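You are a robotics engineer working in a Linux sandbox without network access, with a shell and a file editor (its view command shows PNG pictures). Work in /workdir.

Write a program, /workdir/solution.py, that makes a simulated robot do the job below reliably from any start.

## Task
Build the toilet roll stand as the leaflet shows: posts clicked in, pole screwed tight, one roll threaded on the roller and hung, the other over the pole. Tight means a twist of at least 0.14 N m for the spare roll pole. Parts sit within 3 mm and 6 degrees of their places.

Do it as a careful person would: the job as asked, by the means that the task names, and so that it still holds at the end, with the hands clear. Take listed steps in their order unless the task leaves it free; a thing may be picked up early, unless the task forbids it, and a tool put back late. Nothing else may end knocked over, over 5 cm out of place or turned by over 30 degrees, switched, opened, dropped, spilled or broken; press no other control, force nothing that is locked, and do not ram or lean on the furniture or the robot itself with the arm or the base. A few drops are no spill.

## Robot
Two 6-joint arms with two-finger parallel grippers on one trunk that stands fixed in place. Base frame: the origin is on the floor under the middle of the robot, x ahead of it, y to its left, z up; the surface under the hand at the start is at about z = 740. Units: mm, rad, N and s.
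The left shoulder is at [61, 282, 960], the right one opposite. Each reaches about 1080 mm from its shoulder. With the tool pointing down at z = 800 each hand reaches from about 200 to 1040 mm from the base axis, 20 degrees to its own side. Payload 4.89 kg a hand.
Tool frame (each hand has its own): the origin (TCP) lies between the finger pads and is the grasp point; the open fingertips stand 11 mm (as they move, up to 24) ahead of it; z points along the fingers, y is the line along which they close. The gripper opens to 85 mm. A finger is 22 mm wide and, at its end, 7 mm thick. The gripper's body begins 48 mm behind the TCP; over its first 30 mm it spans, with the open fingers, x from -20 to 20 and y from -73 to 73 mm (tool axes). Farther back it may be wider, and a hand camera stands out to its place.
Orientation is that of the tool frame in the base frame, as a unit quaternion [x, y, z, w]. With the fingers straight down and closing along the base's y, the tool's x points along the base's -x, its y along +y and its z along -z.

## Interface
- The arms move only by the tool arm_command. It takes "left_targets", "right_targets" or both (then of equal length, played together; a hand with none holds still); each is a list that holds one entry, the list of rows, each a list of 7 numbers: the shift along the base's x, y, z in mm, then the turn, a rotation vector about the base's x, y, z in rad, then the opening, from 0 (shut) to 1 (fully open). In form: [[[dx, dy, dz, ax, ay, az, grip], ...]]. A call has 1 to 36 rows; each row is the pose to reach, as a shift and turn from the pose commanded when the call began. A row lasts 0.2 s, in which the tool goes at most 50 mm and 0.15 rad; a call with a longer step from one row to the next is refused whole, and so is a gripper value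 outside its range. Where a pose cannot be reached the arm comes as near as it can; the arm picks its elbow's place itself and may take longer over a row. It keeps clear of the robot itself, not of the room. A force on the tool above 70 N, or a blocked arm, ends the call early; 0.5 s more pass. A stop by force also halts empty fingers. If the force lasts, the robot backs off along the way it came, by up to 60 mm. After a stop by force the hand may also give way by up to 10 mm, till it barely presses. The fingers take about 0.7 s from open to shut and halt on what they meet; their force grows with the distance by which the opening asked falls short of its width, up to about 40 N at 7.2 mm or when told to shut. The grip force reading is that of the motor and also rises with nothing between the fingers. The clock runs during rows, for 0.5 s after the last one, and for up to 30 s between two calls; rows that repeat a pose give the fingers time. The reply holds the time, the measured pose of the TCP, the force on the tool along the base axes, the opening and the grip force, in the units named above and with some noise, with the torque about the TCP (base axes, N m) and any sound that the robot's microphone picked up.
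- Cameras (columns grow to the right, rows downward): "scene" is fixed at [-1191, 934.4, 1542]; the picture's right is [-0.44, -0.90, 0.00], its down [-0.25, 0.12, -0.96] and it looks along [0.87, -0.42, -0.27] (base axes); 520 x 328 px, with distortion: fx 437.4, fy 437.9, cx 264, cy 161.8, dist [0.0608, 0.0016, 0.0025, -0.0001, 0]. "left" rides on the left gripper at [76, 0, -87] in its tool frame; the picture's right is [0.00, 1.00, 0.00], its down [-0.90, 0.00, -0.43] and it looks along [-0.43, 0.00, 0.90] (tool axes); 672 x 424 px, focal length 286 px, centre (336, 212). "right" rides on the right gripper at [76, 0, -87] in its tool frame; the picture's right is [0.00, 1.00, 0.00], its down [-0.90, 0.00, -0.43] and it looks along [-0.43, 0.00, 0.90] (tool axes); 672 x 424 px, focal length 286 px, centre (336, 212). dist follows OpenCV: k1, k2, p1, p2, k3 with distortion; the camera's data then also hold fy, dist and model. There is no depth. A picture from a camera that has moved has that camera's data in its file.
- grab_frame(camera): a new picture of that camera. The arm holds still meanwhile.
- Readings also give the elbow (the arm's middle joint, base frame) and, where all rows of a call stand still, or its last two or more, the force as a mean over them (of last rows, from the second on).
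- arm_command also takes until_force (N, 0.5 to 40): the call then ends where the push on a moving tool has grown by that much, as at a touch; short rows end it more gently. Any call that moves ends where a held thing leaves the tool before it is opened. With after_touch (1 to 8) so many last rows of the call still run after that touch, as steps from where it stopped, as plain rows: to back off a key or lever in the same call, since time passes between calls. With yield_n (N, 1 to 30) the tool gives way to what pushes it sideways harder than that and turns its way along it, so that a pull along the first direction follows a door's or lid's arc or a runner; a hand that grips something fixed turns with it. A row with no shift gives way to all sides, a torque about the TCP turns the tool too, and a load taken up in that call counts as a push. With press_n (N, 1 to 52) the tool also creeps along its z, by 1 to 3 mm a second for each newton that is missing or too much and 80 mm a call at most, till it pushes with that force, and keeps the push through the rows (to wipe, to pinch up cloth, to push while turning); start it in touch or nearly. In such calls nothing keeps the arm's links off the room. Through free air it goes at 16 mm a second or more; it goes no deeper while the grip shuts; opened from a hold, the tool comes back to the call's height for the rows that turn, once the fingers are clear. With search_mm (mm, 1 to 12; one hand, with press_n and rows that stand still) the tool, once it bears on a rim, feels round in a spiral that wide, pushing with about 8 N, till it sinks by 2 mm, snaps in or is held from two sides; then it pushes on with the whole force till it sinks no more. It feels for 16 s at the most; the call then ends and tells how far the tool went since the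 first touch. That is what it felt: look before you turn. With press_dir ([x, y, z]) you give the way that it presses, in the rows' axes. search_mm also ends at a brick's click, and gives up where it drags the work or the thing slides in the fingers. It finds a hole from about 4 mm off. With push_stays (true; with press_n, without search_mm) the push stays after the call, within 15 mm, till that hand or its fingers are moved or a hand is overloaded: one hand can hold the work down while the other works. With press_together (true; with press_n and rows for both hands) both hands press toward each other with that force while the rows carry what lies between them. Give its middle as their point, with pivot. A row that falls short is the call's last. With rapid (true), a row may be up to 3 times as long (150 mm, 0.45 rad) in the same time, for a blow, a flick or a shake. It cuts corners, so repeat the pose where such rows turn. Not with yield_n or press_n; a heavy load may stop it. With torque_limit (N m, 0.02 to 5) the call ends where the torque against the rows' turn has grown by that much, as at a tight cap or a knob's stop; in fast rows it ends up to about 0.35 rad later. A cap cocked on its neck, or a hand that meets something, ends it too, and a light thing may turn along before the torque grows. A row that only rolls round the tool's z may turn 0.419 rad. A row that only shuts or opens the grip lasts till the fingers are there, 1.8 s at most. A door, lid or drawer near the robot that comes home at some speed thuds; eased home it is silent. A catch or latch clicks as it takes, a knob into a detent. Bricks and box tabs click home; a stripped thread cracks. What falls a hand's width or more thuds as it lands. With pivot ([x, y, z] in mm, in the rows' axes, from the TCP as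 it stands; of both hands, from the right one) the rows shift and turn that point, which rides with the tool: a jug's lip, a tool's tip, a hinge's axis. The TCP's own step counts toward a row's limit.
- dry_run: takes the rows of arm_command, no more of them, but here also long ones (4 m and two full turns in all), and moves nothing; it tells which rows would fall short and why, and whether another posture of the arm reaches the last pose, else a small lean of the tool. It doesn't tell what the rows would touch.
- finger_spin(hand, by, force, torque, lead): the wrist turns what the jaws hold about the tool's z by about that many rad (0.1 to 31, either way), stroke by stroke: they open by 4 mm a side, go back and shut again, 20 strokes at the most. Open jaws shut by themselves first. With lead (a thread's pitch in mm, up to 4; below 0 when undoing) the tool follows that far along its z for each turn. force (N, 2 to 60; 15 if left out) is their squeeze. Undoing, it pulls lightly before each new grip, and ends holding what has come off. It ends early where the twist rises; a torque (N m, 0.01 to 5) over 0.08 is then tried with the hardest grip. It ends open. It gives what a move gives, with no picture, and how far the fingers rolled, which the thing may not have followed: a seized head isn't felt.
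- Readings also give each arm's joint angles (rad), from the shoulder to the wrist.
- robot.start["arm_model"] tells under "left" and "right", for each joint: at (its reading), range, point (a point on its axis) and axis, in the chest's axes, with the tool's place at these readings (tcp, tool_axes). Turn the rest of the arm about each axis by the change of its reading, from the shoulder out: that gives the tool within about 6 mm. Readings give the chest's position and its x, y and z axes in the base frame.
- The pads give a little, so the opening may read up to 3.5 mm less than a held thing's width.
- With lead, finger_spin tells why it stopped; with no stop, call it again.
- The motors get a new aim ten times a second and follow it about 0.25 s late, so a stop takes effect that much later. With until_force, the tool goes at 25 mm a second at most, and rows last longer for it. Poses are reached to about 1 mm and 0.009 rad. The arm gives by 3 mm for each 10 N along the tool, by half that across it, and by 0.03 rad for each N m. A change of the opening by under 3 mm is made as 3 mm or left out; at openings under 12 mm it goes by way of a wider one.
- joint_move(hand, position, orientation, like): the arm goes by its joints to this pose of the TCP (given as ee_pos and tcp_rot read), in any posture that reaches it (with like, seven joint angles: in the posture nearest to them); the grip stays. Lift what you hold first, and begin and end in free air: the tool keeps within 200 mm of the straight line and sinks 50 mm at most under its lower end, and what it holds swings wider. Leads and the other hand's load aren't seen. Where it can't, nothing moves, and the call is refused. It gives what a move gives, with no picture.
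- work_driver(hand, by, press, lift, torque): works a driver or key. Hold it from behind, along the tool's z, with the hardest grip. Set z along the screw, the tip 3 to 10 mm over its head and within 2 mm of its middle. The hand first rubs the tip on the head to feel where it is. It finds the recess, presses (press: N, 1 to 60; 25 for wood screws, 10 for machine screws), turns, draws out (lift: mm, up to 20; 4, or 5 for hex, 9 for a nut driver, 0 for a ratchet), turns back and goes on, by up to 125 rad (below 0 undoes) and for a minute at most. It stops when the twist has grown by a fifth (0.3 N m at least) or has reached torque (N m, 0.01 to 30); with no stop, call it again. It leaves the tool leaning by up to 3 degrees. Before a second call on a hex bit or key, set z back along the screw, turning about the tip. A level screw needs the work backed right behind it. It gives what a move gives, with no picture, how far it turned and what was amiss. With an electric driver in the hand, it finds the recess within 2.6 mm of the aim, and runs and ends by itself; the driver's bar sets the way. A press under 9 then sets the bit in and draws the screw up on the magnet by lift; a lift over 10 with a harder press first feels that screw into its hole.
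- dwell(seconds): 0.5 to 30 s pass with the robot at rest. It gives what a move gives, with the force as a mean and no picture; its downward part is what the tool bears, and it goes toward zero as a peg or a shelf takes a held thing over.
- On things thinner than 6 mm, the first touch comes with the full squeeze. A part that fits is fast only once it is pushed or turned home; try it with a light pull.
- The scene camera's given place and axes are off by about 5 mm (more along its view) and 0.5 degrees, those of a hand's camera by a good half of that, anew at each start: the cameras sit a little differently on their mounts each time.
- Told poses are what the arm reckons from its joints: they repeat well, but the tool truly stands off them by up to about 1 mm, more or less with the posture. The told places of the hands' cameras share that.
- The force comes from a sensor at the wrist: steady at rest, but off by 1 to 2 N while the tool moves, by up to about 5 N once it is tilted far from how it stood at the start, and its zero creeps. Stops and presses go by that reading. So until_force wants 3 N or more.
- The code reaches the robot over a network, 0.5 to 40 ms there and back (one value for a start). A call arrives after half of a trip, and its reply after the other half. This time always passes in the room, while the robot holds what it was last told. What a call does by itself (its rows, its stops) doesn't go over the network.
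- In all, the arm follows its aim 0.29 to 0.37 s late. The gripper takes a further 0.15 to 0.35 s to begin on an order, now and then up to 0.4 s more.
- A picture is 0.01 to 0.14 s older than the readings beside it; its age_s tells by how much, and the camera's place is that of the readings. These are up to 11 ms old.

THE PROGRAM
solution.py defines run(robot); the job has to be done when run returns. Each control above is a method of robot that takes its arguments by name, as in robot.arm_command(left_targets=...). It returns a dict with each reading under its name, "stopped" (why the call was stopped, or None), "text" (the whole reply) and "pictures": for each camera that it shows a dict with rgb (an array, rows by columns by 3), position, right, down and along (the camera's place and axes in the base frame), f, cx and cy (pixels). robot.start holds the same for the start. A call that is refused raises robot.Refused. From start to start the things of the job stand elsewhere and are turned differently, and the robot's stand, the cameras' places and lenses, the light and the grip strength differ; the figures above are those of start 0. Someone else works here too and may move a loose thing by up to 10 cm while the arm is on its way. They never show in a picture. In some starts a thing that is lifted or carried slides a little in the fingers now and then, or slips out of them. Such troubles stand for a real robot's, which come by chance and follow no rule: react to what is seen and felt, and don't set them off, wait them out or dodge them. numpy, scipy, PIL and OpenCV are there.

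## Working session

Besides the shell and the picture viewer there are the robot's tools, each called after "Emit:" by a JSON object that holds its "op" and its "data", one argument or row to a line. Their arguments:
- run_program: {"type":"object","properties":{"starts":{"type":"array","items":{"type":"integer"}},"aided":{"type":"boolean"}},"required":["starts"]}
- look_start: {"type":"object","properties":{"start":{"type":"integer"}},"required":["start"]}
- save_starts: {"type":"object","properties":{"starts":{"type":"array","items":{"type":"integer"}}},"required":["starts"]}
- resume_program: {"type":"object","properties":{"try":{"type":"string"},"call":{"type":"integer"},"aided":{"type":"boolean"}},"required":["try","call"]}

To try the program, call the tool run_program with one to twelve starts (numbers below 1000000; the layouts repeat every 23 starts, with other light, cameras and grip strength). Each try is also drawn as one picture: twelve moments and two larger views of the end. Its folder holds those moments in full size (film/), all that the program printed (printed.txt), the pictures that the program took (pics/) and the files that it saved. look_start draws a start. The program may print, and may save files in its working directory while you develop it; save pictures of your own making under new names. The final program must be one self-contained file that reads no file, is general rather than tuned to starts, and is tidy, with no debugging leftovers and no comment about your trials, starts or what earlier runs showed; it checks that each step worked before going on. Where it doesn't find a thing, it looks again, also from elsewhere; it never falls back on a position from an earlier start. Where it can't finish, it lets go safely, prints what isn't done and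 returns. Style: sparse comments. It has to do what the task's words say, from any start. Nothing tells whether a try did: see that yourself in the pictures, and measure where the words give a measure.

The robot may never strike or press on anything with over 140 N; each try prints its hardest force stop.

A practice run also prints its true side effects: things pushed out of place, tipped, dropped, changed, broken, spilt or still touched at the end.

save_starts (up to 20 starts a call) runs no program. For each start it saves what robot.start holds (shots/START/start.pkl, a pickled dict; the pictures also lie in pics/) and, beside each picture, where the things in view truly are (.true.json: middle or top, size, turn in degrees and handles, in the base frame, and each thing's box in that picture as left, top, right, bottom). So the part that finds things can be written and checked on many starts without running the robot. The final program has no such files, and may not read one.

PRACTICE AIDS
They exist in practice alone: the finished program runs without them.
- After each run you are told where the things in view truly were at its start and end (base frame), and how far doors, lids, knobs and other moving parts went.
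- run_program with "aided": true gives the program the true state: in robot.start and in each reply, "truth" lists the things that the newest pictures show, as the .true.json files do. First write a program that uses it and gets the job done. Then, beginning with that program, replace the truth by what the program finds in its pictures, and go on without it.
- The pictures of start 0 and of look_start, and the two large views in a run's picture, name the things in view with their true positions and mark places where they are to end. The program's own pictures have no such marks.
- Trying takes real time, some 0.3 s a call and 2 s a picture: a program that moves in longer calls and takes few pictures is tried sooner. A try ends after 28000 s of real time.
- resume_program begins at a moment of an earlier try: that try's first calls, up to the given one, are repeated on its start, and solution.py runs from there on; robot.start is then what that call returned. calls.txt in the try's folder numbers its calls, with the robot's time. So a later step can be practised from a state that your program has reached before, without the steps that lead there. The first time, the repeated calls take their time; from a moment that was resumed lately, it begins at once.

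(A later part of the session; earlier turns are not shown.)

```bash
cd /workdir; sed -n 1,520p src/d_job.py
```

```text
# ---------------------------------------------------------------- moving, looking, handling

# parts: each held thing with its pose in the tool frame. origin: the tool's pose where it took them up.
Hold = namedtuple('Hold', 'hand width parts origin')
CAMERA_AT = np.array([76.0, 0.0, -87.0])
ANY = Plan(None, None, None, 0.0)
# Where fingertips can catch a low part: the place along its axis, its radius there, and in how many directions.
HOOKS = {'rosette': [(8, 8, 12)], 'post': [(14, 8, 2), (-34, 15, 4)], 'pole': [(105, 12, 2), (140, BALL, 2)],
         'roller': [(20, BARREL, 2)]}


def parked(hand):
    return pose([400, 520 * SIDE[hand], 1080], frame(-Z, -X))


def reaches_into(rod, roll):
    points = to_local(roll.T, rod.surface)
    return ((abs(points[:, 2]) < ROLL_HALF) & (np.hypot(points[:, 0], points[:, 1]) < CORE)).any()


class Mover:
    """Moves the hands, and what they hold, among the things on the table."""

    def __init__(self, robot):
        self.arms = Arms(robot)
        self.cameras = {hand: Camera() for hand in SIDE}
        self.things, self.close_ups = [], []
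        self.hold = self.table = None

    @property
    def base(self):
        return self.all('base')[0]

    def all(self, kind):
        return [thing for thing in self.things if thing.kind == kind]

    def loose(self, kind):
        return [thing for thing in self.all(kind) if not thing.fitted]

    def others(self, *parts):
        parts += tuple(self.hold.parts) if self.hold else ()
        return [thing for thing in self.things if thing not in parts]

    def on_table(self, point, margin):
        return all(lo + margin < point[k] < hi - margin for k, (lo, hi) in enumerate(self.table))

    def load(self, hand):
        if self.hold and self.hold.hand == hand:
            return np.vstack([to_world(T, part.skin) for part, T in self.hold.parts.items()])
        return None

    def track(self):
        """Follows the held parts and notices when they are gone."""
        if self.hold:
            hand, width, parts, _ = self.hold
            for part, T in parts.items():
                part.T = self.arms.tool(hand) @ T
            if self.arms.width(hand) < width - 5 or 'left the tool' in (self.arms.reading['stopped'] or ''):
                self.hold = None
                for part in parts:
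                    part.lost = True
                raise Setback(f'the {next(iter(parts)).kind} slipped out of the fingers')

    def move(self, hand, goal, step=30.0, **options):
        stopped = self.arms.move(hand, goal, step, **options)
        self.track()
        if stopped and not options.get('until_force'):
            raise Setback(f'the {hand} arm was {stopped}')
        return stopped

    def shift(self, hand, way, step=30.0, **options):
        return self.move(hand, shifted(self.arms.tool(hand), way), step, **options)

    def go(self, hand, goal, opening=None):
        """Travels to the goal on a free path, with the other arm out of the way."""
        other = 'left' if hand == 'right' else 'right'
        if gap(goal, parked(hand))[0] > 1 and gap(self.arms.tool(other), parked(other))[0] > 30:
            self.go(other, parked(other))
        load = self.load(hand)
        width = max(self.arms.width(hand), opening or 0)
        legs = route(hand, self.arms.tool(hand), goal, width, self.others(), load)
        if legs is None:
            raise Setback(f'no free path for the {hand} arm')
        for stop, winding in legs:
            self.move(hand, stop, 42.0 if load is None else 24.0, winding=winding)
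        if opening is not None:
            self.arms.fingers(hand, opening)
        if not close(self.arms.tool(hand), goal, 2.5, 0.02):
            self.move(hand, goal)


class Finder(Mover):
    """Keeps the places of the things up to date with the hands' cameras."""

    def look(self, hand):
        self.arms.stay(hand)
        self.track()
        picture = self.arms.robot.grab_frame(camera=hand)['pictures'][hand]
        return View(picture, self.arms.tool(hand), self.cameras[hand], self.arms.width(hand))

    def look_at(self, point, distance, slant, hands=SIDE, seen=(), spin=None):
        """A view of the point from about `slant` off the vertical, with the wrist turned to about `spin`."""
        turns = np.array([leaning(0 * Z, Z, way, tilt * DEG, 85, ahead)[:3, :3]
                          for tilt in (0, 15, 30, 45) for way in around(16) for ahead in (False, True)])
        rays = turns @ unit(np.array([-0.25, 0, 0.97]))
        poses = np.array([pose(point - distance * ray - R @ CAMERA_AT, R) for R, ray in zip(turns, rays)])
        ranked = []
        for hand in hands:
            slack, spins, _ = posture(hand, poses)
            costs = strain(slack) / 4 + abs(np.arccos(-rays[:, 2]) - slant)
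            costs += abs(spins) / 8 if spin is None else abs(spins - spin)
            costs += np.linalg.norm(poses[:, :3, 3] - self.arms.tool(hand)[:3, 3], axis=1) / 2000
            ranked += [(cost, hand, i) for i, cost in enumerate(costs) if np.isfinite(cost)]
        screens = [thing for thing in self.others(*seen) if thing.kind != 'base' and thing.distance(point) > 0]
        for margin, (_, hand, i) in itertools.product((25, 2, -np.inf), sorted(ranked)):
            sight = point - np.linspace(20, distance, 16)[:, None] * rays[i]
            if distance_to(sight, screens).min() > margin and clearance(hand, poses[i:i + 1], 85, self.things)[0] > 20:
                self.go(hand, poses[i], 85)
                return self.look(hand)
        if distance > 500:
            raise Setback('there is no place to look from')
        return self.look_at(point, distance + 100, slant, hands, seen, spin)

    def look_closely(self, part, spot):
        slants = (0.35, 0.8) if part.kind == 'pole' else (0.0, 0.65)
        self.close_ups = [self.look_at(spot, 200 + min(part.size, 100), slant, seen=(part,)) for slant in slants]
        return self.close_ups

    def sweep(self, again=False):
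        """Views of the whole table."""
        views = []
        for hand, ys in (('left', (380, 60)), ('right', (-540, -220))):
            for x, z, tilt, y in ((640, 1060, 5, ys[0]), (830, 1040, 20, ys[0]), (830, 1040, 20, ys[1]),
                                  (640, 1060, 5, ys[1])):
                at = np.array([x, y, z]) + again * np.array([40, 130 * SIDE[hand], 20])
                self.go(hand, pose(at, turn(-(tilt + 8 * again) * DEG * Y) @ frame(-Z, -X)), 85)
                views.append(self.look(hand))
        return views

    def collect(self, kinds, views):
        """Adds the things of these kinds to the known ones; looks again if parts are missing."""
        for kind in kinds:
            count, needed = PARTS.get(kind, 1), kind in PARTS or kind == 'base'
            for again in (False, True):
                views += self.sweep(again) if again else []
                for thing in detect(kind, views, self.things, self.table, [False], count + 2):
                    if len(self.all(kind)) < count and thing.support > 0.28 and apart(thing, self.things):
                        self.things.append(thing)
                if len(self.all(kind)) == count or not needed:
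                    break
            else:
                raise Setback(f'a {kind} is nowhere to be seen')

    def survey(self):
        """Finds the table and all on it, and calibrates the cameras on the large things."""
        self.things, views = [], self.sweep()
        for camera in self.cameras.values():
            camera.learn([view for view in views if view.source is camera])
        self.table = find_table(views)
        self.collect(('roll', 'base', 'leaflet', 'pole'), views)
        for hand, (spin, slant, distance) in itertools.product(
                ('right', 'left'), ((0, 0.6, 260), (1.7, 0.2, 300), (-1.7, 0.2, 300))):
            point = self.base.at + 70 * unit((shoulder(hand) - self.base.at) * [1, 1, 0])
            views.append(self.look_at(point, distance, slant, [hand], spin=spin))
        calibrate(self.all('roll') + [self.base], views)
        self.things = self.all('roll') + self.all('leaflet')
        self.collect(('base', 'pole', 'rack', 'rosette', 'post', 'roller', 'rest'), views)
        roller = self.all('roller')[0]
        cradle = Thing('rest', resting('rest', roller.at[:2], roller.yaw))
        if not self.all('rest') and self.refit(cradle, self.look_closely(roller, roller.at), 6):
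            self.things.append(cradle)

    def place(self, thing, T):
        """Notes a thing's new pose; what is fitted to the base goes along with it."""
        for part in self.things:
            if part.fitted and thing.kind == 'base':
                part.T = T @ np.linalg.inv(thing.T) @ part.T
        thing.T = T

    def inspect(self, part):
        """Finds the part: where it is thought to be, near there, or anywhere on the table."""
        others, reach = self.others(part), part.size + 125
        may_topple = part.handled if part.kind == 'post' else part.kind in ('rosette', 'pole', 'roll')
        attitudes = (False, True)[:1 + may_topple]

        def guesses():
            yield Thing(part.kind, part.T)
            for again in (False, True):
                found = detect(part.kind, self.sweep(again), others, self.table, attitudes, 4)
                yield from [thing for i, thing in enumerate(found) if apart(thing, others + found[:i])][:3]

        for guess in guesses():
            for _ in range(3):
                spot = guess.middle
                area = [(spot[k] - reach, spot[k] + reach) for k in (0, 1)]
                guess = detect(part.kind, self.look_closely(part, spot), others, area, attitudes, 2, guess)[0]
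                if guess.support < SURE[part.kind] - 0.1:
                    break
                if np.linalg.norm((guess.middle - spot)[:2]) < 35:
                    if guess.support < SURE[part.kind]:
                        break
                    self.place(part, guess.T)
                    part.leaning = guess.leaning
                    return
        raise Setback(f'a {part.kind} is nowhere to be seen')

    def sighted(self, thing, views, play, doubt=0.05):
        """The thing's pose, if the views show it within about `play` of where it is thought to be."""
        riders = self.all('post') + self.all('pole') if thing.kind == 'base' else []
        group = [thing] + [part for part in riders if part.fitted]
        twins, others = [Thing(part.kind, part.T) for part in group], [t for t in self.things if t not in group]
        return twins[0].T if fit(twins, views, others, sliding(thing, play, 0.1)) > SURE[thing.kind] - doubt else None

    def refit(self, thing, views, play, doubt=0.05):
        T = self.sighted(thing, views, play, doubt)
        if T is not None:
            self.place(thing, T)
        return T is not None

    def unmoved(self, thing, view):
        T = self.sighted(thing, [view], 5)
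        return T is not None and gap(T, thing.T)[0] < 5

    def confirm(self, part, hand):
        """Whether a last look shows the part where the close look found it."""
        view = self.look(hand)
        return self.unmoved(part, view) and self.refit(part, self.close_ups + [view], 2)


class Handler(Finder):
    """Takes parts up and sets them down."""

    def pick(self, part, plan):
        """Takes the part and lifts it; False if a last look shows that the plan no longer fits."""
        hand, grip, planned = plan.hand, plan.grip, part.T
        self.go(hand, backed(grip_pose(part.T, grip), STAND_OFF), grip.opening)
        if not self.confirm(part, hand):
            self.inspect(part)
            if np.linalg.norm(part.at - planned[:3, 3]) > 4 or abs(part.axis @ planned[:3, 2]) < 0.99:
                return False
            self.place(part, shifted(planned, part.at - planned[:3, 3]))
            self.go(hand, backed(grip_pose(part.T, grip), STAND_OFF), grip.opening)
        tool = grip_pose(part.T, grip)
        self.move(hand, backed(tool, 45))
        self.move(hand, tool, 4.0, until_force=5)
        if gap(self.arms.tool(hand), tool)[0] < 2.5:
            width = self.arms.fingers(hand, 0)
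            if abs(width - grip.width) < 4:
                self.hold, part.handled = Hold(hand, width, {part: np.linalg.inv(grip.G)}, tool), True
                self.shift(hand, LIFT * Z, 8.0)
                return True
        part.lost, part.handled, part.misses = True, True, part.misses + 1
        self.let_go(hand, grip.opening)
        raise Setback(f'the fingers missed the {part.kind}')

    def let_go(self, hand, opening=None):
        self.track()
        opening = opening or self.hold.width + 14
        self.hold = None
        self.arms.fingers(hand, opening)
        self.move(hand, backed(self.arms.tool(hand), RETREAT), 12.0)

    def tool_for(self, part, T):
        return T @ np.linalg.inv(self.hold.parts[part])

    def lower(self, part, goal, free, force=4.0, beyond=4.0):
        """Lowers the held part, slowly from `free` above the goal, till it touches; returns its height then."""
        hand, tool = self.hold.hand, self.tool_for(part, goal)
        if not self.move(hand, shifted(tool, free * Z), 4.0, until_force=force + 2):
            self.move(hand, shifted(tool, -beyond * Z), 1.5, until_force=force)
        return part.at[2] - goal[2, 3]

    def put_down(self, part, goal):
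        self.go(self.hold.hand, shifted(self.tool_for(part, goal), LIFT * Z))
        self.lower(part, goal, 15, beyond=15.0)
        self.let_go(self.hold.hand)
        part.T, part.leaning, part.put_back = goal, False, False

    def free_places(self, part, toppled):
        """Resting poses on the bare table, the handiest first."""
        (x0, x1), (y0, y1) = self.table
        model = Thing(part.kind, resting(part.kind, (0, 0), 0, toppled))
        reach = np.linalg.norm(model.surface[:, :2], axis=1).max()
        edge = reach + (60 if model.lying and part.kind == 'roll' else 20)
        spots = grid((x0 + edge, x1 - edge), (y0 + edge, y1 - edge), TABLE + 8, 30).reshape(-1, 3)
        room = distance_to(spots, self.others(part), 200) - reach
        radius = np.min([np.linalg.norm((spots - shoulder(hand))[:, :2], axis=1) for hand in SIDE], axis=0)
        costs = np.linalg.norm(spots - part.at, axis=1) / 4 + abs(radius - 730) / 2 - np.minimum(room, 70) * 2
        order, taken = np.argsort(costs), []
        for spot in spots[order][room[order] > 12]:
            if all(np.linalg.norm(spot - other) > 55 for other in taken):
                taken.append(spot)
                yield [resting(part.kind, spot[:2], bearing(way), toppled) for way in around(12 if model.lying else 1)]

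    def plan_staging(self, part, rate, toppled=None, ignoring=()):
        """A move of the part to a free place for which `rate` has a plan; it stays as it lies unless told."""
        grips, others = moving_grips(part), self.others(part, *ignoring)
        toppled = part.toppled and part.kind != 'rosette' if toppled is None else toppled
        for places in itertools.islice(self.free_places(part, toppled), 20):
            plans = [(rate(Thing(part.kind, T)), T) for T in places]
            best = None
            for onward, T in sorted((pair for pair in plans if pair[0]), key=lambda pair: pair[0].cost)[:4]:
                plan = plan_move(part, grips, set_downs(part, T), LIFT, others)
                if plan and (not best or plan.cost + onward.cost < best.cost):
                    best = plan._replace(cost=plan.cost + onward.cost)
            if best:
                return best
        return None

    def stage(self, part, rate, toppled=None):
        """Sets the part down where `rate` has a plan for it; else moves a neighbour away or rakes the part out."""
        def away(thing):
            return np.linalg.norm(thing.at - part.at) > 280 and ANY

        mover, plan = part, self.plan_staging(part, rate, toppled)
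        near = [thing for thing in self.others(part) if thing.kind in PARTS and not thing.fitted and not away(thing)]
        if not plan and near and self.plan_staging(part, rate, toppled, near):
            for mover in sorted(near, key=lambda thing: distance_to(part.surface, [thing], 300).min()):
                if self.plan_staging(mover, away):
                    self.inspect(mover)
                    plan = self.plan_staging(mover, away)
                    break
        if not plan:
            for roll in near:
                if part.kind == 'roller' and roll.kind == 'roll' and roll.lying and reaches_into(part, roll):
                    return self.draw_out(part, roll)
            if not self.rake(part):
                raise Setback(f'there is no way to take the {part.kind}')
        elif self.pick(mover, plan):
            self.put_down(mover, plan.goal)

    def rakes(self, part):
        """Yields cost, hand and the tool's poses for drawing a low part along with the shut fingertips."""
        hooks = [(part.at + station * part.axis + radius * Z, turn((part.yaw + np.pi / 2) * Z) @ way)
                 for station, radius, count in HOOKS[part.kind] for way in around(count)]
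        others = self.others(part)
        for (top, way), distance in itertools.product(hooks, (60, 30)):
            end = part.middle + distance * way
            room = [distance_to(part.surface + share * distance * way, others, 30).min() for share in (0.5, 1)]
            if min(room) < -1 or not self.on_table(end, 60):
                continue
            remote = min(np.linalg.norm(end - shoulder(hand)) for hand in SIDE)
            shapes = np.array(list(itertools.product((0, 0.4, -0.4, 0.8, -0.8), np.array([0, 25, 40, 52, 62]) * DEG,
                                                     (0, 1), (2, 4, 9), range(6, 45, 4))))
            starts = np.array([leaning(top - behind * way - depth * Z, Z, turn(skew * Z) @ -way, tilt, 0, ahead)
                               for skew, tilt, ahead, depth, behind in shapes])
            ends = shifted(starts, (distance + shapes[:, 4:] - 6) * way)
            for hand in SIDE:
                costs = strain(np.minimum(posture(hand, starts)[0], posture(hand, shifted(starts, 40 * Z))[0]))
                costs += abs(shapes) @ [1, 0.5, 0, -0.2, 0.03] + remote / 40 - room[1] / 15
                for i in np.argsort(costs)[:np.isfinite(costs).sum()]:
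                    poses = np.array([shifted(starts[i], 40 * Z), starts[i], ends[i], shifted(ends[i], 40 * Z)])
                    if (clearance(hand, poses[:2], 0, [part]).min() > 0.5
                            and clearance(hand, poses, 0, others).min() > 0.8):
                        yield costs[i], hand, poses
                        break

    def rake(self, part):
        """Draws a low part into the open; False if there is no way to."""
        low = part.kind == 'rosette' or (part.kind != 'roll' and part.lying)
        options, part.misses = list(self.rakes(part)) if low else [], 0
        if not options:
            return False
        _, hand, (above, start, end, _) = min(options, key=lambda option: option[0])
        self.go(hand, above, 0)
        self.move(hand, start, 3.0, until_force=5)
        self.shift(hand, (end - start)[:3, 3], 4.0, until_force=15)
        part.T = shifted(part.T, (self.arms.tool(hand) - start)[:3, 3] * [0.7, 0.7, 0])
        self.shift(hand, 40 * Z, 8.0)
        return True

    def fetch(self, parts, planner):
        """Takes one of the parts in a grip for which the planner has a goal; returns the part and its plan."""
        def direct(part):
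            touching = distance_to(part.surface, self.others(part)).min() < 2
            askew = touching or part.leaning or part.put_back or part.middle[2] > TABLE + 14
            return None if askew and part.kind in ('post', 'roller') else planner(part, self.others(part))

        def ease(part):
            plan = direct(part)
            return not part.handled, plan.cost if plan else 100 + part.at[0]

        part = min(parts, key=ease)
        toppled = False if part.kind == 'roll' else None
        for _ in range(8):
            self.inspect(part)
            if part.misses > 1 and self.rake(part):
                continue
            plan = direct(part)
            if not plan:
                self.stage(part, lambda moved: planner(moved, self.others(part)), toppled)
            elif self.pick(part, plan):
                return part, plan
        raise Setback(f'the {part.kind} could not be taken')

    def clear_hands(self):
        """Puts back what is held, and draws the hands away from the work."""
        if self.hold:
            hand, _, parts, origin = self.hold
            self.shift(hand, 15 * Z, 5.0)
            part = next(iter(parts))
            self.put_down(part, origin @ parts[part])
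            part.put_back = True
        for hand in SIDE:
            if self.arms.tool(hand)[2, 3] < 1000:
                self.arms.fingers(hand, max(self.arms.width(hand) + 12, 36))
                for _ in range(2):
                    if not self.arms.move(hand, backed(self.arms.tool(hand), 40), 8.0):
                        break

    def landed(self, parts):
        """Whether parts that slipped over their places have dropped into them."""
        if any(part.home is None or np.linalg.norm((part.at - part.home[:3, 3])[:2]) > 25 for part in parts):
            return False
        for part in parts:
            part.T = part.home
        part = parts[0]
        return self.refit(part, self.look_closely(part, part.middle), 11 if part.kind == 'roll' else 3, doubt=-0.05)

    def draw_out(self, roller, roll):
        """Feels for the roller at the ends of the lying roll, draws it out and lets it down."""
        options = []
        for out, hand in itertools.product((roll.axis, -roll.axis), SIDE):
            tool = leaning(roll.at + (ROLL_HALF + 25) * out - 17 * Z, Z, -out, 12 * DEG, 23, False)
            poses = np.array([backed(tool, STAND_OFF)] + [shifted(tool, d * out) for d in (0, 50, 100, 150)])
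            cost = strain(posture(hand, poses)[0].min()) - 2 * np.sign((roller.at - roll.at) @ out)
            if np.isfinite(cost) and clearance(hand, poses, 45, self.others(roller, roll)).min() > 3:
                options.append((cost, hand, poses))
        for _, hand, (above, tool, *_, clear) in sorted(options, key=lambda option: option[0]):
            self.go(hand, above, 45)
            self.move(hand, tool, 4.0, until_force=5)
            if self.arms.fingers(hand, 0) > 3:
                self.arms.move(hand, shifted(clear, 4 * Z), 5.0, until_force=12)
                self.arms.shift(hand, -36 * Z, 4.0, until_force=4)
                roller.T = resting('roller', self.arms.tool(hand)[:2, 3] - (clear - tool)[:2, 3] / 3, roll.yaw)
                return self.let_go(hand, 45)
            self.let_go(hand, 45)

    def recover(self):
        """Frees the hands and finds what has gone astray."""
        self.clear_hands()
        strays = sorted((part for part in self.things if part.lost), key=lambda part: part.kind == 'roller')
        if strays and self.landed(strays):
            for part in strays:
                part.fitted, part.lost, part.leaning = True, False, False
            return
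        for part in strays:
            part.T, part.fitted, part.home = propped(Thing(part.kind, part.T), []).T, False, None
        for part in strays:
            if part.kind == 'roller' and strays[0].kind == 'roll' and strays[0].lying:
                self.draw_out(part, strays[0])
            self.inspect(part)
        for part in strays:
            part.lost = False


# ---------------------------------------------------------------- the job

SPARE_RELEASE = POLE_HEIGHT + 3 + 14 - ROLL_HALF
BALL_GRIP = 147.0
SHALLOW = ((0, 14), (22, 14))
ROLLER_RELEASE, ROLL_SHORT = 20.0, 8.0
RINGS = [0 * X] + [radius * way for radius, count in ((1.8, 6), (3.8, 10)) for way in around(count)]


def seat(base, kind, x=0.0):
    """Where a part belongs on the base."""
    middle = sum(SOCKETS) / 2
    return base @ {'rosette': pose([x, 0, 0]), 'post': pose([x, 0, POST_SEAT]), 'pole': pose([STUD, 0, 0]),
                   'roller': pose([middle, 0, ROLLER_SEAT], frame(X, Z)),
                   'hung': pose([middle, 0, ROLLER_SEAT + BARREL - CORE], frame(X, Z)),
                   'spare': pose([STUD, 0, ROLL_HALF])}[kind]


def within_reach(base):
    """Whether the arms can do every step with the base at this pose."""
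    standing = Thing('pole', pose())
    steps = [('rosette', rosette_grips()[::6], seat(base, 'rosette', x), 35) for x in SOCKETS]
    steps += [('post', post_grips(), seat(base, 'post', x), 35) for x in SOCKETS]
    steps += [('pole', pole_grips(standing)[:1], seat(base, 'pole'), 40),
              ('roller', roller_grips(), seat(base, 'roller'), 90),
              ('roll', roll_grips(SHALLOW)[::5], shifted(seat(base, 'pole'), SPARE_RELEASE * Z), 95)]
    for kind, grips, goal, rise in steps:
        places = (alike(kind, goal)[:, None] @ np.array([grip.G for grip in grips])).reshape(-1, 4, 4)
        places = places[(abs(places[:, 2, 1]) < 0.12) & (places[:, 2, 2] < -0.3)]
        if not any((np.minimum(posture(hand, places)[0], posture(hand, shifted(places, rise * Z))[0]) > 0.12).any()
                   for hand in SIDE):
            return False
    return True


class Job(Handler):
    def hover(self, part, goal, rise):
        """Brings the held part over its goal on the base; returns the goal as a look from there gives it."""
        base, relative = self.base, np.linalg.inv(self.base.T) @ goal
        self.go(self.hold.hand, shifted(self.tool_for(part, goal), rise * Z))
        seen = self.sighted(base, [self.look(self.hold.hand)], 2.5)
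        if seen is None or gap(seen @ relative, goal)[0] > 4:
            base.lost = True
            raise Setback('the base is not where it was')
        twist = np.r_[seen[:3, 3] - base.at, swivel(base.T, seen) * Z]
        self.place(base, moved(base.T, twist / 2, base.at))
        return base.T @ relative

    def release(self, part, T, opening=None):
        """Lets the part go at its place, and makes sure that it stays there."""
        hand = self.hold.hand
        self.let_go(hand, opening)
        part.T = T
        if not self.refit(part, [self.look(hand)], 3) and not self.refit(part, self.look_closely(part, part.middle), 3):
            part.lost = True
            raise Setback(f'the {part.kind} did not stay in its place')
        part.T, part.fitted, part.leaning = T, True, False

    def bring_base_near(self):
        base = self.base
        for _ in range(5):
            if within_reach(base.T):
```

```bash
cd /workdir; sed -n 520,910p src/d_job.py
```

```text
            if within_reach(base.T):
                return
            ways = [sign * base.T[:3, k] for k in (0, 1) for sign in (1, -1)]
            pulls = [(distance + 8, way) for distance in range(5, 160, 5) for way in ways if way[0] < 0.3]
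            distance, way = next(((d, w) for d, w in pulls if within_reach(shifted(base.T, (d - 8) * w))), (0, X))
            if not distance:
                break
            path = [Thing('base', shifted(base.T, d * way)) for d in spaced(0, distance, 30)]

            def room(thing):
                return distance_to(thing.surface, path).min()

            blocking = [thing for thing in self.things if thing.kind in PARTS and room(thing) < 4]
            if blocking:
                self.inspect(blocking[0])
                self.stage(blocking[0], lambda moved: room(moved) > 30 and ANY)
            else:
                self.drag_base(way, distance)
        raise Setback('the base is out of reach')

    def drag_base(self, way, distance):
        base, options = self.base, []
        for x, tilt, k, sense, ahead in itertools.product(SOCKETS, (0, 20, 35), (0, 1), (1, -1), (False, True)):
            toward, width = sense * base.T[:3, k], (20, 16)[k]
            corner = to_world(base.T, np.array([[x, 0, 3.0]]))[0] - lead(tilt * DEG, 12) * toward
            tool = leaning(corner, Z, toward, tilt * DEG, width, ahead)
            poses = np.array([tool, backed(tool, STAND_OFF), shifted(tool, distance * way)])
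            for hand in SIDE:
                cost = strain(posture(hand, poses)[0].min()) + tilt * DEG + 2 * abs(toward @ way) + (x < -50) * 3
                if np.isfinite(cost) and clearance(hand, poses, 40, self.others(base)).min() > 5:
                    options.append((cost, hand, width, np.linalg.inv(base.T) @ tool))
        if not options:
            raise Setback('there is no way to take hold of the base')
        _, hand, width, G = min(options, key=lambda option: option[0])
        self.go(hand, backed(base.T @ G, STAND_OFF), 40)
        if self.refit(base, [self.look(hand)], 2.5):
            self.move(hand, backed(base.T @ G, 30))
            self.move(hand, base.T @ G, 4.0, until_force=5)
            if abs(self.arms.fingers(hand, 0) - width) < 4:
                self.arms.shift(hand, distance * way, 5.0, until_force=35)
                base.T = shifted(base.T, (self.arms.tool(hand) - base.T @ G)[:3, 3] * [1, 1, 0])
            self.let_go(hand, 40)
        self.inspect(base)

    def fit_rosette(self, x):
        part, plan = self.fetch(self.loose('rosette'), lambda part, others: plan_move(
            part, rosette_grips(), alike('rosette', seat(self.base.T, 'rosette', x)), 35, others))
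        goal = self.hover(part, plan.goal, 35)
        for offset in RINGS:
            if self.lower(part, shifted(goal, offset), SOCKET_TOP + 5) < 9:
                return self.release(part, goal)
            self.shift(plan.hand, 5 * Z, 5.0)
        raise Setback('the rosette does not go over its socket')

    def fit_post(self, x):
        def standing():
            return [post for post in self.all('post') if post.fitted and abs(to_local(self.base.T, post.at)[0] - x) < 9]

        if not standing():
            self.set_post(x)
        if 'snap' not in self.arms.heard:
            self.click_post(standing()[0])

    def set_post(self, x):
        part, plan = self.fetch(self.loose('post'), lambda part, others: plan_move(
            part, post_grips(part.toppled), alike('post', seat(self.base.T, 'post', x)), 35, others))
        part.home, self.arms.heard = plan.goal, ''
        goal = self.hover(part, plan.goal, 35)
        for offset in ((0, 0), (2.2, 0), (-2.2, 0), (0, 1.8), (0, -1.8), (4.4, 0), (-4.4, 0)):
            height = self.lower(part, shifted(goal, goal[:3, :2] @ offset), 22, force=8)
            if height > 5:
                height -= self.wiggle(part, 10 * DEG, 5)
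            if 5 < height < 12.5:
                height -= self.wiggle(part, 5 * DEG, 12)
            if height < 7.5:
                return self.release(part, goal, 38)
            self.shift(plan.hand, 6 * Z, 6.0)
        raise Setback('the post does not enter its socket')

    def wiggle(self, part, angle, push):
        """Turns the held part to and fro under a push, so that its peg finds the slot; returns how far it sank."""
        hand, tool, at = self.hold.hand, self.arms.tool(self.hold.hand), part.at
        angles = np.interp(np.arange(1, 25), (0, 6, 18, 24), (0, angle, -angle, 0))
        self.arms.play(hand, np.array([turned(tool, a * Z, at) for a in angles]), press_n=push, press_dir=[0, 0, -1])
        self.track()
        return at[2] - part.at[2]

    def click_post(self, post):
        """Presses on both prongs with the fingertips till the snap is heard."""
        top, options = shifted(post.T, 51 * Z), []
        for tilt, sense, ahead in itertools.product(np.array([0, 15, 30, 42]) * DEG, (1, -1), (False, True)):
            way = sense * top[:3, 0]
            tool = leaning(top[:3, 3] - (0 if tilt else 11) * way, Z, way, tilt, 13, ahead)
            poses = np.array([shifted(tool, d * Z) for d in (5, 25)])
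            for hand in SIDE:
                cost = strain(posture(hand, poses)[0].min()) + 2 * tilt + 0.3 * ahead
                if np.isfinite(cost) and clearance(hand, poses, 13, self.things).min() > 3:
                    options.append((cost, hand, tool))
        if not options:
            raise Setback('there is no way to press on the post')
        _, hand, tool = min(options, key=lambda option: option[0])
        self.go(hand, shifted(tool, 25 * Z), 13)
        if not self.move(hand, shifted(tool, -5 * Z), 2.0, until_force=5):
            post.lost, post.home = True, None
            raise Setback('the post is not in its socket')
        for force in (20, 30, 40, 52):
            self.arms.stay(hand, 8, press_n=force, press_dir=[0, 0, -1])
            if 'snap' in self.arms.heard:
                break
        self.shift(hand, 45 * Z, 8.0)
        if 'snap' not in self.arms.heard:
            raise Setback('the post did not click')

    def fit_pole(self):
        if self.loose('pole'):
            self.set_pole()
        self.screw_pole()

    def set_pole(self):
        part, plan = self.fetch(self.loose('pole'), lambda part, others: plan_move(
            part, pole_grips(part), alike('pole', seat(self.base.T, 'pole')), 45, others))
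        part.home, origin = shifted(plan.goal, 5 * Z), self.hold.origin
        for rack in self.all('rack'):
            if rack.distance(part.at - LIFT * Z) < 5:
                self.hold = self.hold._replace(origin=shifted(origin, (rack.at - part.at) * [0.5, 0.5, 0]))
        goal = self.hover(part, plan.goal, 45)
        self.feel_foot(part, shifted(goal, 24 * self.base.T[:3, 1]))
        for offset in RINGS:
            if self.lower(part, shifted(goal, offset), STUD_TOP + 6) < 9:
                self.arms.fingers(plan.hand, self.hold.width + 6)
                return self.release(part, shifted(goal, 5 * Z), 50)
            self.shift(plan.hand, 5 * Z, 5.0)
        raise Setback('the pole does not go onto its stud')

    def feel_foot(self, part, T):
        """Stands the held part on the base at T, to learn how far it has slid in the fingers."""
        hand = self.hold.hand
        self.move(hand, shifted(self.tool_for(part, T), 45 * Z), 8.0)
        slid = self.lower(part, T, 8)
        self.hold.parts[part] = np.linalg.inv(self.arms.tool(hand)) @ shifted(part.T, -slid * Z)
        self.shift(hand, 28 * Z, 8.0)

    def screw_pole(self):
        pole = self.all('pole')[0]
        hand = min(SIDE, key=lambda hand: np.linalg.norm(pole.at - shoulder(hand)))
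        tool = pose(pole.at + BALL_GRIP * Z, frame(-Z, shoulder(hand) - pole.at))
        self.go(hand, backed(tool, 40), 60)
        self.move(hand, tool, 4.0, until_force=5)
        tight = False
        for _ in range(5):
            self.arms.call('finger_spin', hand=hand, by=12.5, force=30, torque=0.25, lead=1.25)
            tight = 'rose to the torque' in self.arms.reading['text']
            if tight or self.arms.width(hand) < 20:
                break
        self.arms.asked[hand] = 0
        self.let_go(hand, 50)
        if not tight:
            pole.lost, pole.home = True, None
            raise Setback('the pole does not tighten')
        views, pole.T = self.look_closely(pole, pole.middle), seat(self.base.T, 'pole')
        self.refit(self.base, views, 2.5)
        twin = Thing('pole', pole.T)
        fit([twin], views, self.others(pole), np.eye(6)[:3] * [[1], [1], [5]])
        pole.T = shifted(pole.T, (twin.at[2] - BASE_TOP) * Z)
        if pole.at[2] > BASE_TOP + 3:
            raise Setback('the pole is not screwed home')

    def threading(self, hand, grip, roll, others):
        """The cost and the tool's poses before and after the roller has gone through the lying roll; or None."""
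        options = []
        for sense in (1, -1):
            end = pose(roll.at + Z, frame(sense * roll.axis, Z)) @ grip.G
            inward = unit((roll.at - end[:3, 3]) * [1, 1, 0])
            end = shifted(end, -ROLL_SHORT * inward)
            poses = np.array([shifted(end, -d * inward) for d in (0, 45, 90, 135)] + [shifted(end, 35 * Z)])
            load = to_world(np.linalg.inv(grip.G), SKINS['roller'])
            cost = strain(posture(hand, poses)[0].min())
            safe = self.on_table(roll.at + 130 * inward, 80)
            if safe and np.isfinite(cost) and clearance(hand, poses, grip.width, others, load).min() > 8:
                options.append((cost, poses[3], end))
        return min(options, key=lambda option: option[0], default=None)

    def lay_roll(self, roller, goals):
        """Lays a roll on its side where a hand that can hang the roller can also thread it."""
        grip = roller_grips()[0]
        hands = [hand for hand in SIDE if (posture(hand, shifted(goals[[0, 24]] @ grip.G, 70 * Z))[0] > 0.05).any()]
        roll = min(self.loose('roll'), key=lambda roll: (not roll.lying, roll.at[0]))

        def threadable(moved):
            ways = [self.threading(hand, grip, moved, self.others(roll, roller)) for hand in hands]
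            return min((ANY._replace(cost=way[0]) for way in ways if way), key=lambda plan: plan.cost, default=None)

        for _ in range(5):
            self.inspect(roll)
            if roll.lying and not roll.leaning and threadable(roll):
                return roll
            self.stage(roll, threadable, True)
        raise Setback('no roll could be laid on its side')

    def thread(self, roll, before, end):
        """Passes the held roller through the lying roll and lifts both."""
        hand = self.hold.hand
        self.go(hand, before)
        roll.lost = True
        self.move(hand, end, 4.0, until_force=5)
        self.hold.parts[roll], roll.lost = np.linalg.inv(shifted(self.arms.tool(hand), 8 * Z)) @ roll.T, False
        self.shift(hand, 35 * Z, 5.0)

    def unthread(self, roll, before, end):
        hand = self.hold.hand
        self.shift(hand, 20 * Z, 5.0)
        self.go(hand, shifted(end, 35 * Z))
        self.move(hand, end, 3.0, until_force=5)
        del self.hold.parts[roll]
        roll.lost = True
        self.move(hand, before, 5.0)

    def lower_into_forks(self, roller, roll, goal):
        """The roll passes between the posts first; then the roller is moved along to its own place."""
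        hand = self.hold.hand
        if not self.unmoved(roll, self.look(hand)):
            raise Setback('the roll is not on the roller')
        inward = unit((goal[:3, 3] - self.tool_for(roller, goal)[:3, 3]) * [1, 1, 0])
        goal = shifted(self.hover(roller, shifted(goal, -ROLL_SHORT * inward), 68), ROLL_SHORT * inward)
        self.move(hand, shifted(self.tool_for(roller, goal), 9 * Z - ROLL_SHORT * inward), 3.0, until_force=4)
        for offset in (1.2, -1.3, 3.5, -4) if roller.at[2] < goal[2, 3] + 12 else ():
            if self.lower(roller, shifted(goal, offset * inward), 9, force=3, beyond=0) < 2.6:
                self.let_go(hand, 36)
                roller.T, roll.T = roller.home, shifted(roll.home, ROLL_SHORT * inward)
                return
            self.shift(hand, 5 * Z, 5.0)
        raise Setback('the roller does not go between the forks')

    def fit_hung(self):
        if self.loose('roller'):
            self.hang_roll()
        self.centre('hung')

    def hang_roll(self):
        roller = self.all('roller')[0]
        goals = alike('roller', shifted(seat(self.base.T, 'roller'), ROLLER_RELEASE * Z))
        roll = self.lay_roll(roller, goals)
        _, plan = self.fetch([roller], lambda part, others: plan_move(
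            part, roller_grips(), goals, 70, others,
            extra=lambda hand, grip: self.threading(hand, grip, roll, self.others(roll, roller))))
        _, before, end = self.threading(plan.hand, plan.grip, roll, self.others(roll))
        self.thread(roll, before, end)
        roller.home, roll.home = seat(self.base.T, 'roller'), seat(self.base.T, 'hung')
        try:
            self.lower_into_forks(roller, roll, plan.goal)
        except Setback:
            if self.hold:
                self.unthread(roll, before, end)
            raise
        if not self.refit(roll, self.look_closely(roll, roll.at), 6):
            roll.lost = roller.lost = True
            raise Setback('the roll does not hang in the forks')
        roller.fitted = roll.fitted = True

    def fit_spare(self):
        if self.loose('roll'):
            self.set_spare()
        self.centre('spare')

    def set_spare(self):
        pole = self.all('pole')[0]
        goals = alike('roll', shifted(seat(self.base.T, 'pole'), SPARE_RELEASE * Z))
        roll, plan = self.fetch(self.loose('roll'), lambda part, others: plan_move(
            part, roll_grips(SHALLOW), goals, 95, [thing for thing in others if thing is not pole]))
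        roll.home = seat(self.base.T, 'spare')
        goal = self.hover(roll, plan.goal, 95)
        for offset in RINGS[:7]:
            self.move(plan.hand, shifted(self.tool_for(roll, goal), 95 * Z + 3 * offset), 8.0)
            self.move(plan.hand, shifted(self.tool_for(roll, goal), 3 * offset), 4.0, until_force=4)
            if roll.at[2] < goal[2, 3] + 20:
                break
            self.shift(plan.hand, 8 * Z, 8.0)
        else:
            raise Setback('the spare roll does not go over the pole')
        self.let_go(plan.hand)
        roll.T = roll.home
        if not self.refit(roll, self.look_closely(roll, roll.at), 11):
            roll.lost = True
            raise Setback('the spare roll did not stay over the pole')
        roll.fitted = True

    def centre(self, kind, tolerance=1.1):
        roll = min(self.all('roll'), key=lambda roll: np.linalg.norm(roll.at - seat(self.base.T, kind)[:3, 3]))
        for attempt in range(7):
            hands = sorted(SIDE, key=lambda hand: np.linalg.norm(self.arms.tool(hand)[:3, 3] - roll.at))
            views = [self.look_at(roll.at, 270, slant, [hand], (roll,))
                     for hand, slant in ((hands[0], 0.5), (hands[0], 0.0), (hands[1], 0.0))]
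            if not (self.refit(self.base, views, 2.5) and self.refit(roll, views, 9)):
                raise Setback(f'the {kind} roll is not at its place')
            miss = (seat(self.base.T, kind)[:3, 3] - roll.at) * [1, 1, 0]
            slack = tolerance + 0.2 * attempt
            if kind == 'hung':
                along = self.base.T[:3, 0] * (miss @ self.base.T[:3, 0])
                swung = np.linalg.norm(along) < slack < np.linalg.norm(miss) - 0.7
                miss = 2 * (miss - along) if swung and any(self.pushes(roll, miss - along)) else along
            if np.linalg.norm(miss) < slack:
                return
            self.nudge(roll, miss)
        raise Setback(f'the {kind} roll is not in the middle')

    def pushes(self, roll, miss):
        """Yields cost, hand and the tool's poses for pushing the roll by `miss` with the side of the shut fingers."""
        way = unit(miss)
        target, points = Thing('roll', shifted(roll.T, miss)), hand_balls(0)[0]
        for tilt, sense, ahead in itertools.product((0, 12, 24, 34), (1, -1), (False, True)):
            height = 62 - 1.2 * tilt if sense > 0 else 62 + tilt
            if roll.lying:
                height = 75 + 36 * abs(way @ roll.axis)
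            tool = leaning([*(target.at - 100 * way)[:2], BASE_TOP + height], Z, sense * way, tilt * DEG, 0, ahead)
            fingers = to_world(tool, np.vstack([spaced(points[i], points[i] - 40 * Z, 1.0) for i in (0, 20)]))
            for _ in range(12):
                advance = target.distance(fingers).min()
                tool, fingers = shifted(tool, advance * way), fingers + advance * way
            start = shifted(tool, -miss - 6 * way)
            poses = np.array([tool, start, backed(start, 45)])
            for hand in SIDE:
                cost = strain(posture(hand, poses)[0].min()) + tilt * DEG * (1 if sense > 0 else 3)
                if (np.isfinite(cost) and clearance(hand, poses, 0, self.others(roll)).min() > 3
                        and clearance(hand, poses[1:], 0, [roll]).min() > 2.5):
                    yield cost, hand, poses

    def nudge(self, roll, miss):
        """Pushes the roll by `miss`, or, where there is no room for that, by as much of it as can be done."""
        for angle in np.array([0, 15, -15, 30, -30, 45, -45, 60, -60][:1 if roll.lying else None]) * DEG:
            share = np.cos(angle) * turn(angle * Z) @ miss
            options = list(self.pushes(roll, share))
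            if options:
                break
        else:
            raise Setback('there is no way to push the roll')
        _, hand, (tool, start, above) = min(options, key=lambda option: option[0])
        self.go(hand, above, 0)
        self.move(hand, start, 4.0, until_force=5)
        self.move(hand, tool, 1.0, until_force=6)
        roll.T = shifted(roll.T, share)
        self.move(hand, start, 5.0)
        self.move(hand, above, 12.0)

    def steps(self):
        yield 'finding the parts', self.survey
        yield 'drawing the base within reach', self.bring_base_near
        sockets = sorted(SOCKETS, key=lambda x: -seat(self.base.T, 'post', x)[0, 3])
        for x in sockets:
            yield 'a rosette', functools.partial(self.fit_rosette, x)
        for x in sockets:
            yield 'a post', functools.partial(self.fit_post, x)
        yield 'the pole', self.fit_pole
        yield 'the hung roll', self.fit_hung
        yield 'the spare roll', self.fit_spare
        yield 'the last check', functools.partial(self.centre, 'hung', 2.0)

    def persist(self, step):
        """Tries a step till it works; returns the last setback if it doesn't."""
        setback = None
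        for _ in range(10):
            try:
                if setback:
                    self.recover()
                step()
                return None
            except Setback as why:
                setback = why
                self.report(why)
        return setback

    def report(self, why):
        print(f'Trying again: {why}.')

    def build(self):
        for name, step in self.steps():
            setback = self.persist(step)
            if setback:
                print(f'Not done: {name} and all that follows, as {setback}.')
                self.persist(self.clear_hands)
                break
        else:
            print('The stand is built.')
        for hand in SIDE:
            self.persist(lambda: self.go(hand, parked(hand)))


def run(robot):
    Job(robot).build()
```

```bash
cd /workdir; cat src/b_arms.py; cat src/dev.py; cat tools/res.py; cat tools/jl.py; cat tools/mk.sh
```

```text
# ---------------------------------------------------------------- driving the arms

class Arms:
    def __init__(self, robot):
        self.robot, self.reading = robot, robot.start
        self.asked = {hand: 85.0 for hand in SIDE}
        self.heard = ''

    def tool(self, hand):
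        return pose(self.reading[hand + '_ee_pos'], Rotation.from_quat(self.reading[hand + '_tcp_rot']).as_matrix())

    def width(self, hand):
        return float(np.clip(self.reading[hand + '_grip_width'], 0, 85))

    def force(self, hand):
        return np.array(self.reading[hand + '_contact_force'], float)

    def call(self, name, **arguments):
        try:
            self.reading = getattr(self.robot, name)(**arguments)
        except self.robot.Refused as refusal:
            raise Setback(f'a move was refused ({refusal})')
        self.heard += ' '.join(row for row in self.reading['text'].split('\n') if row.startswith('heard'))
        return self.reading['stopped']

    def play(self, hand, poses, **options):
        """Goes through the poses; returns why it stopped early, if it did."""
        while len(poses):
            now = self.tool(hand)
            poses = np.concatenate([line(now, poses[0], 46, 0.135), poses[1:]])
            turns = rotvec(poses[:35, :3, :3] @ now[:3, :3].T)
            count = int(np.argmax(np.r_[np.linalg.norm(turns, axis=1) > 2.3, True]))
            rows = np.c_[poses[:count, :3, 3] - now[:3, 3], turns[:count], np.full(count, self.asked[hand] / 85)]
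            poses = poses[count:]
            stopped = self.call('arm_command', **{hand + '_targets': [rows.tolist()]}, **options)
            if stopped:
                return stopped
        return None

    def move(self, hand, goal, step=30.0, winding=0.0, **options):
        return self.play(hand, line(self.tool(hand), goal, step, 0.11, winding), **options)

    def shift(self, hand, way, step=30.0, **options):
        return self.move(hand, shifted(self.tool(hand), way), step, **options)

    def stay(self, hand, rows=1, **options):
        return self.play(hand, np.tile(self.tool(hand), (rows, 1, 1)), **options)

    def fingers(self, hand, opening):
        opening = min(opening, 85.0)
        if opening != self.asked[hand]:
            self.asked[hand] = opening
            self.stay(hand)
        return self.width(hand)


import pickle, traceback
np.set_printoptions(precision=1, suppress=True, linewidth=170)
KIND={'stand base':'base','post rosette':'rosette','cradle post':'post','spare roll pole':'pole','stand roller':'roller','fresh toilet roll':'roll'}
DROP=0
RESUME=None
class Dev(Job):
    last=[]; count=0; tag=''; truth=[]; part=None; fuse=None; drops=0
    def note(s,t):
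        with open('log.txt','a') as f: print(f"{s.arms.reading['time_s']:6.1f}",t,file=f)
    def report(s,why):
        s.note(f'SETBACK {why}'); print(f"{s.arms.reading['time_s']:.0f}",str(why)[:50])
    def look(s,hand):
        s.arms.stay(hand); s.track()
        r=s.arms.robot.grab_frame(camera=hand); p=r['pictures'][hand]; s.truth=r.get('truth') or []; s.count+=1
        s.last=s.truth+[t for t in s.last if t['name'] in('post rosette','cradle post') and t['centre'][2]>765][:40]
        part=s.part if s.part in s.things else None
        pickle.dump(dict(p,tag=s.tag,hand=hand,truth=s.truth,tool=s.arms.tool(hand),width=s.arms.width(hand),things=[(t.kind,t.T,t.fitted) for t in s.things],
            cams={h:(c.mount,c.wood) for h,c in s.cameras.items()},table=s.table,
            part=s.things.index(part) if part else None,held=[s.things.index(t) for t in s.hold.parts] if s.hold else []),open(f'{s.count:03d}_{s.tag}_{part.kind if part else ""}.pkl','wb'))
        return View(p,s.arms.tool(hand),s.cameras[hand],s.arms.width(hand))
    def err(s,part):
        c=[t for t in s.truth if KIND.get(t['name'])==part.kind]
        if not c: return ''
        t=min(c,key=lambda t:np.linalg.norm(part.middle-t['centre'])); d=part.middle-t['centre']
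        return f" err {d} yaw {t['yaw']} tilt {t['tilt']}"+(' BIGERR' if np.linalg.norm(d)>4 else '')
    def survey(s):
        s.tag='survey'; super().survey(); s.note(' '.join(f'{t.kind}{t.at}{t.support:.2f}' for t in s.things))
    def inspect(s,part):
        s.tag,s.part='inspect',part; old=part.middle; super().inspect(part)
        s.note(f'inspect #{s.count} {part.kind} {part.middle} ax {part.axis[2]:.2f} lean {part.leaning} moved {np.linalg.norm(part.middle-old):.1f}'+s.err(part))
    def sighted(s,thing,views,play,doubt=0.05):
        twin=Thing(thing.kind,thing.T); sup=fit([twin],views,[o for o in s.things if o is not thing],sliding(twin,play,0.1))
        r=super().sighted(thing,views,play,doubt)
        if r is not None: twin.T=r
        s.note(f'   refit #{s.count} {thing.kind} x{len(views)} {sup:.2f} by {twin.at-thing.at}'+s.err(twin)+('' if r is not None else ' NOTSEEN')); return r
    def screw_pole(s):
        try: super().screw_pole()
        finally: s.note(f"   pole foot {s.all('pole')[0].at[2]-BASE_TOP:.1f}")
    def track(s):
        st=s.arms.reading['stopped']
        if st and 'as much as was asked' not in st and 'twist' not in st: s.note('STOP '+st)
        if 'reach' in s.arms.reading['text'] or 'heard' in s.arms.reading['text']: s.note([l for l in s.arms.reading['text'].split('\n') if 'reach' in l or 'heard' in l])
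        super().track()
    def pick(s,part,plan):
        t=grip_pose(part.T,plan.grip); p=plan.goal@plan.grip.G; s.tag,s.part='confirm',part
        s.note(f"PICK {part.kind} {part.at} {plan.hand} tilt {np.degrees(np.arccos(min(1,-t[2,2]))):.0f}/{np.degrees(np.arccos(min(1,-p[2,2]))):.0f} tw {plan.grip.twist/DEG:.0f} -> {plan.goal[:3,3]}")
        r=super().pick(part,plan); s.tag='held'
        if r: s.note(f'   width {s.hold.width} for {plan.grip.width:.1f}')
        if r and DROP:
            if not s.drops: s.rng=np.random.default_rng(int(abs(s.base.at[1])*10)); s.drops=1
            s.fuse=s.rng.uniform(1,9) if s.rng.random()<DROP and not getattr(part,'dropped',0) else None
        return r
    def move(s,hand,goal,step=30.0,**options):
        if s.hold and s.fuse is not None and not options.get('until_force'):
            poses=line(s.arms.tool(hand),goal,step,0.11,options.get('winding',0)); n=int(s.fuse/0.25)
            if len(poses)>n:
                s.fuse=None; s.arms.play(hand,poses[:n+1]); s.track(); part=next(iter(s.hold.parts)); part.dropped=1
                s.note(f'DROP {part.kind} at {part.middle}'); s.arms.fingers(hand,s.hold.width+25); s.arms.stay(hand,3)
                s.hold=s.hold._replace(width=999); s.track()
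            s.fuse-=len(poses)*0.25+0.5
            s.fuse=max(s.fuse,0)
        return super().move(hand,goal,step,**options)
    def lower(s,part,*a,**k):
        s.fuse=None; r=super().lower(part,*a,**k); s.note(f'   lowered {part.kind} {r:.1f}'); return r
    def wiggle(s,part,*a):
        r=super().wiggle(part,*a); s.note(f'   wiggled {-r:.1f}'); return r
    def nudge(s,roll,miss):
        s.note(f'NUDGE {miss}'); super().nudge(roll,miss)
    def steps(s):
        if not RESUME:
            yield from super().steps(); return
        st=RESUME; s.table=st['table']
        for h in SIDE: s.cameras[h].mount,s.cameras[h].wood=map(np.array,st['cams'][h]); s.arms.asked[h]=s.arms.width(h)
        for k,T,f in st['things']:
            t=Thing(k,np.array(T)); t.fitted=f; t.handled=k=='post'; s.things.append(t)
        for i in st['lost']: s.things[i].lost=True
        if st['lost']: yield 'recover',s.recover
        yield from list(super().steps())[st['step']:st['end']]
    def draw_out(s,a,b):
        s.note('DRAWOUT'); super().draw_out(a,b); s.note(f'   drawn {a.at}')
    def rake(s,part):
        s.note(f'RAKE {part.kind} {part.middle}'); return super().rake(part)
    def verdict(s):
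        tr=s.last
        b=[t for t in tr if t['name']=='stand base']
        if not b: return
        B=resting('base',b[0]['centre'][:2],b[0]['yaw']*DEG); B[:3,:3]=s.base.T[:3,:3]; out=''
        for n,k,xs in (('ros','rosette',SOCKETS),('post','post',SOCKETS),('pole','pole',[0]),('rlr','roller',[0]),('hung','hung',[0]),('spare','spare',[0])):
            for x in xs:
                want=Thing('roll' if k in('hung','spare') else k,seat(B,k,x)); c=[t for t in tr if KIND.get(t['name'])==want.kind]
                t=min(c,key=lambda t:np.linalg.norm(want.middle-t['centre']),default=None)
                e=np.linalg.norm(want.middle-t['centre']) if t else 99
                out+=f' {n} {e:.1f}' if e<40 else f' {n} ?'
                if k=='post' and e<40: out+=f"/{(t['yaw']-s.base.yaw/DEG+90)%180-90:.0f}"
        s.note('END'+out); print(out)
    def persist(s,step):
        s.note(f'== {getattr(step,"func",step).__name__}'); return super().persist(step)

def run(robot):
    job=Dev(robot)
    try: job.build(); job.verdict()
    except Exception: print(traceback.format_exc()[-600:])
# res.py run view step [end]: dev build that resumes with the state saved at that view; prints the call number of that view
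import sys,glob,pickle,subprocess,numpy as np
run,n,step=sys.argv[1],int(sys.argv[2]),int(sys.argv[3]); end=int(sys.argv[4]) if len(sys.argv)>4 else None
p=pickle.load(open(glob.glob(f'/workdir/runs/{run}/{n:03d}*.pkl')[0],'rb'))
import os
st=dict(lost=[i for i,t in enumerate(p['things']) if str(i) in os.environ.get('LOST','').split()],step=step,end=end,table=[[float(x) for x in a] for a in p['table']],cams={h:[np.array(x).tolist() for x in c] for h,c in p['cams'].items()},things=[(k,T.tolist(),bool(f)) for k,T,f in p['things']])
subprocess.run(['bash','/workdir/tools/mk.sh','dev']+sys.argv[5:6])
s=open('/workdir/solution.py').read().replace('RESUME=None','RESUME='+repr(st)); open('/workdir/solution.py','w').write(s)
print([(i,k,T[:3,3].round().tolist()) for i,(k,T,f) in enumerate(p['things']) if not f])
print([l for l in open(f'/workdir/runs/{run}/calls.txt') if 'grab_frame' in l][n-1])
import sys
exec(open('/workdir/tools/vl.py').read().replace("'c_vision.py')","'c_vision.py','d_job.py')"))
class R: start={}
def job_at(run,n):
    v=load2('/workdir/runs/'+run,f'{n:03d}*')[0][0]
    j=Job(R()); j.things=things_of(v); j.table=v.p['table']; return j
# mk.sh [dev [drop]] : builds solution.py
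cd /workdir; cat src/a_geom.py src/b_arms.py src/c_vision.py src/d_job.py > solution.py
if [ "$1" = dev ]; then sed "s/^DROP=0/DROP=${2:-0}/" src/dev.py >> solution.py; fi
python -m pyflakes solution.py 2>/dev/null | head; python -c "import ast;ast.parse(open('solution.py').read())"
```

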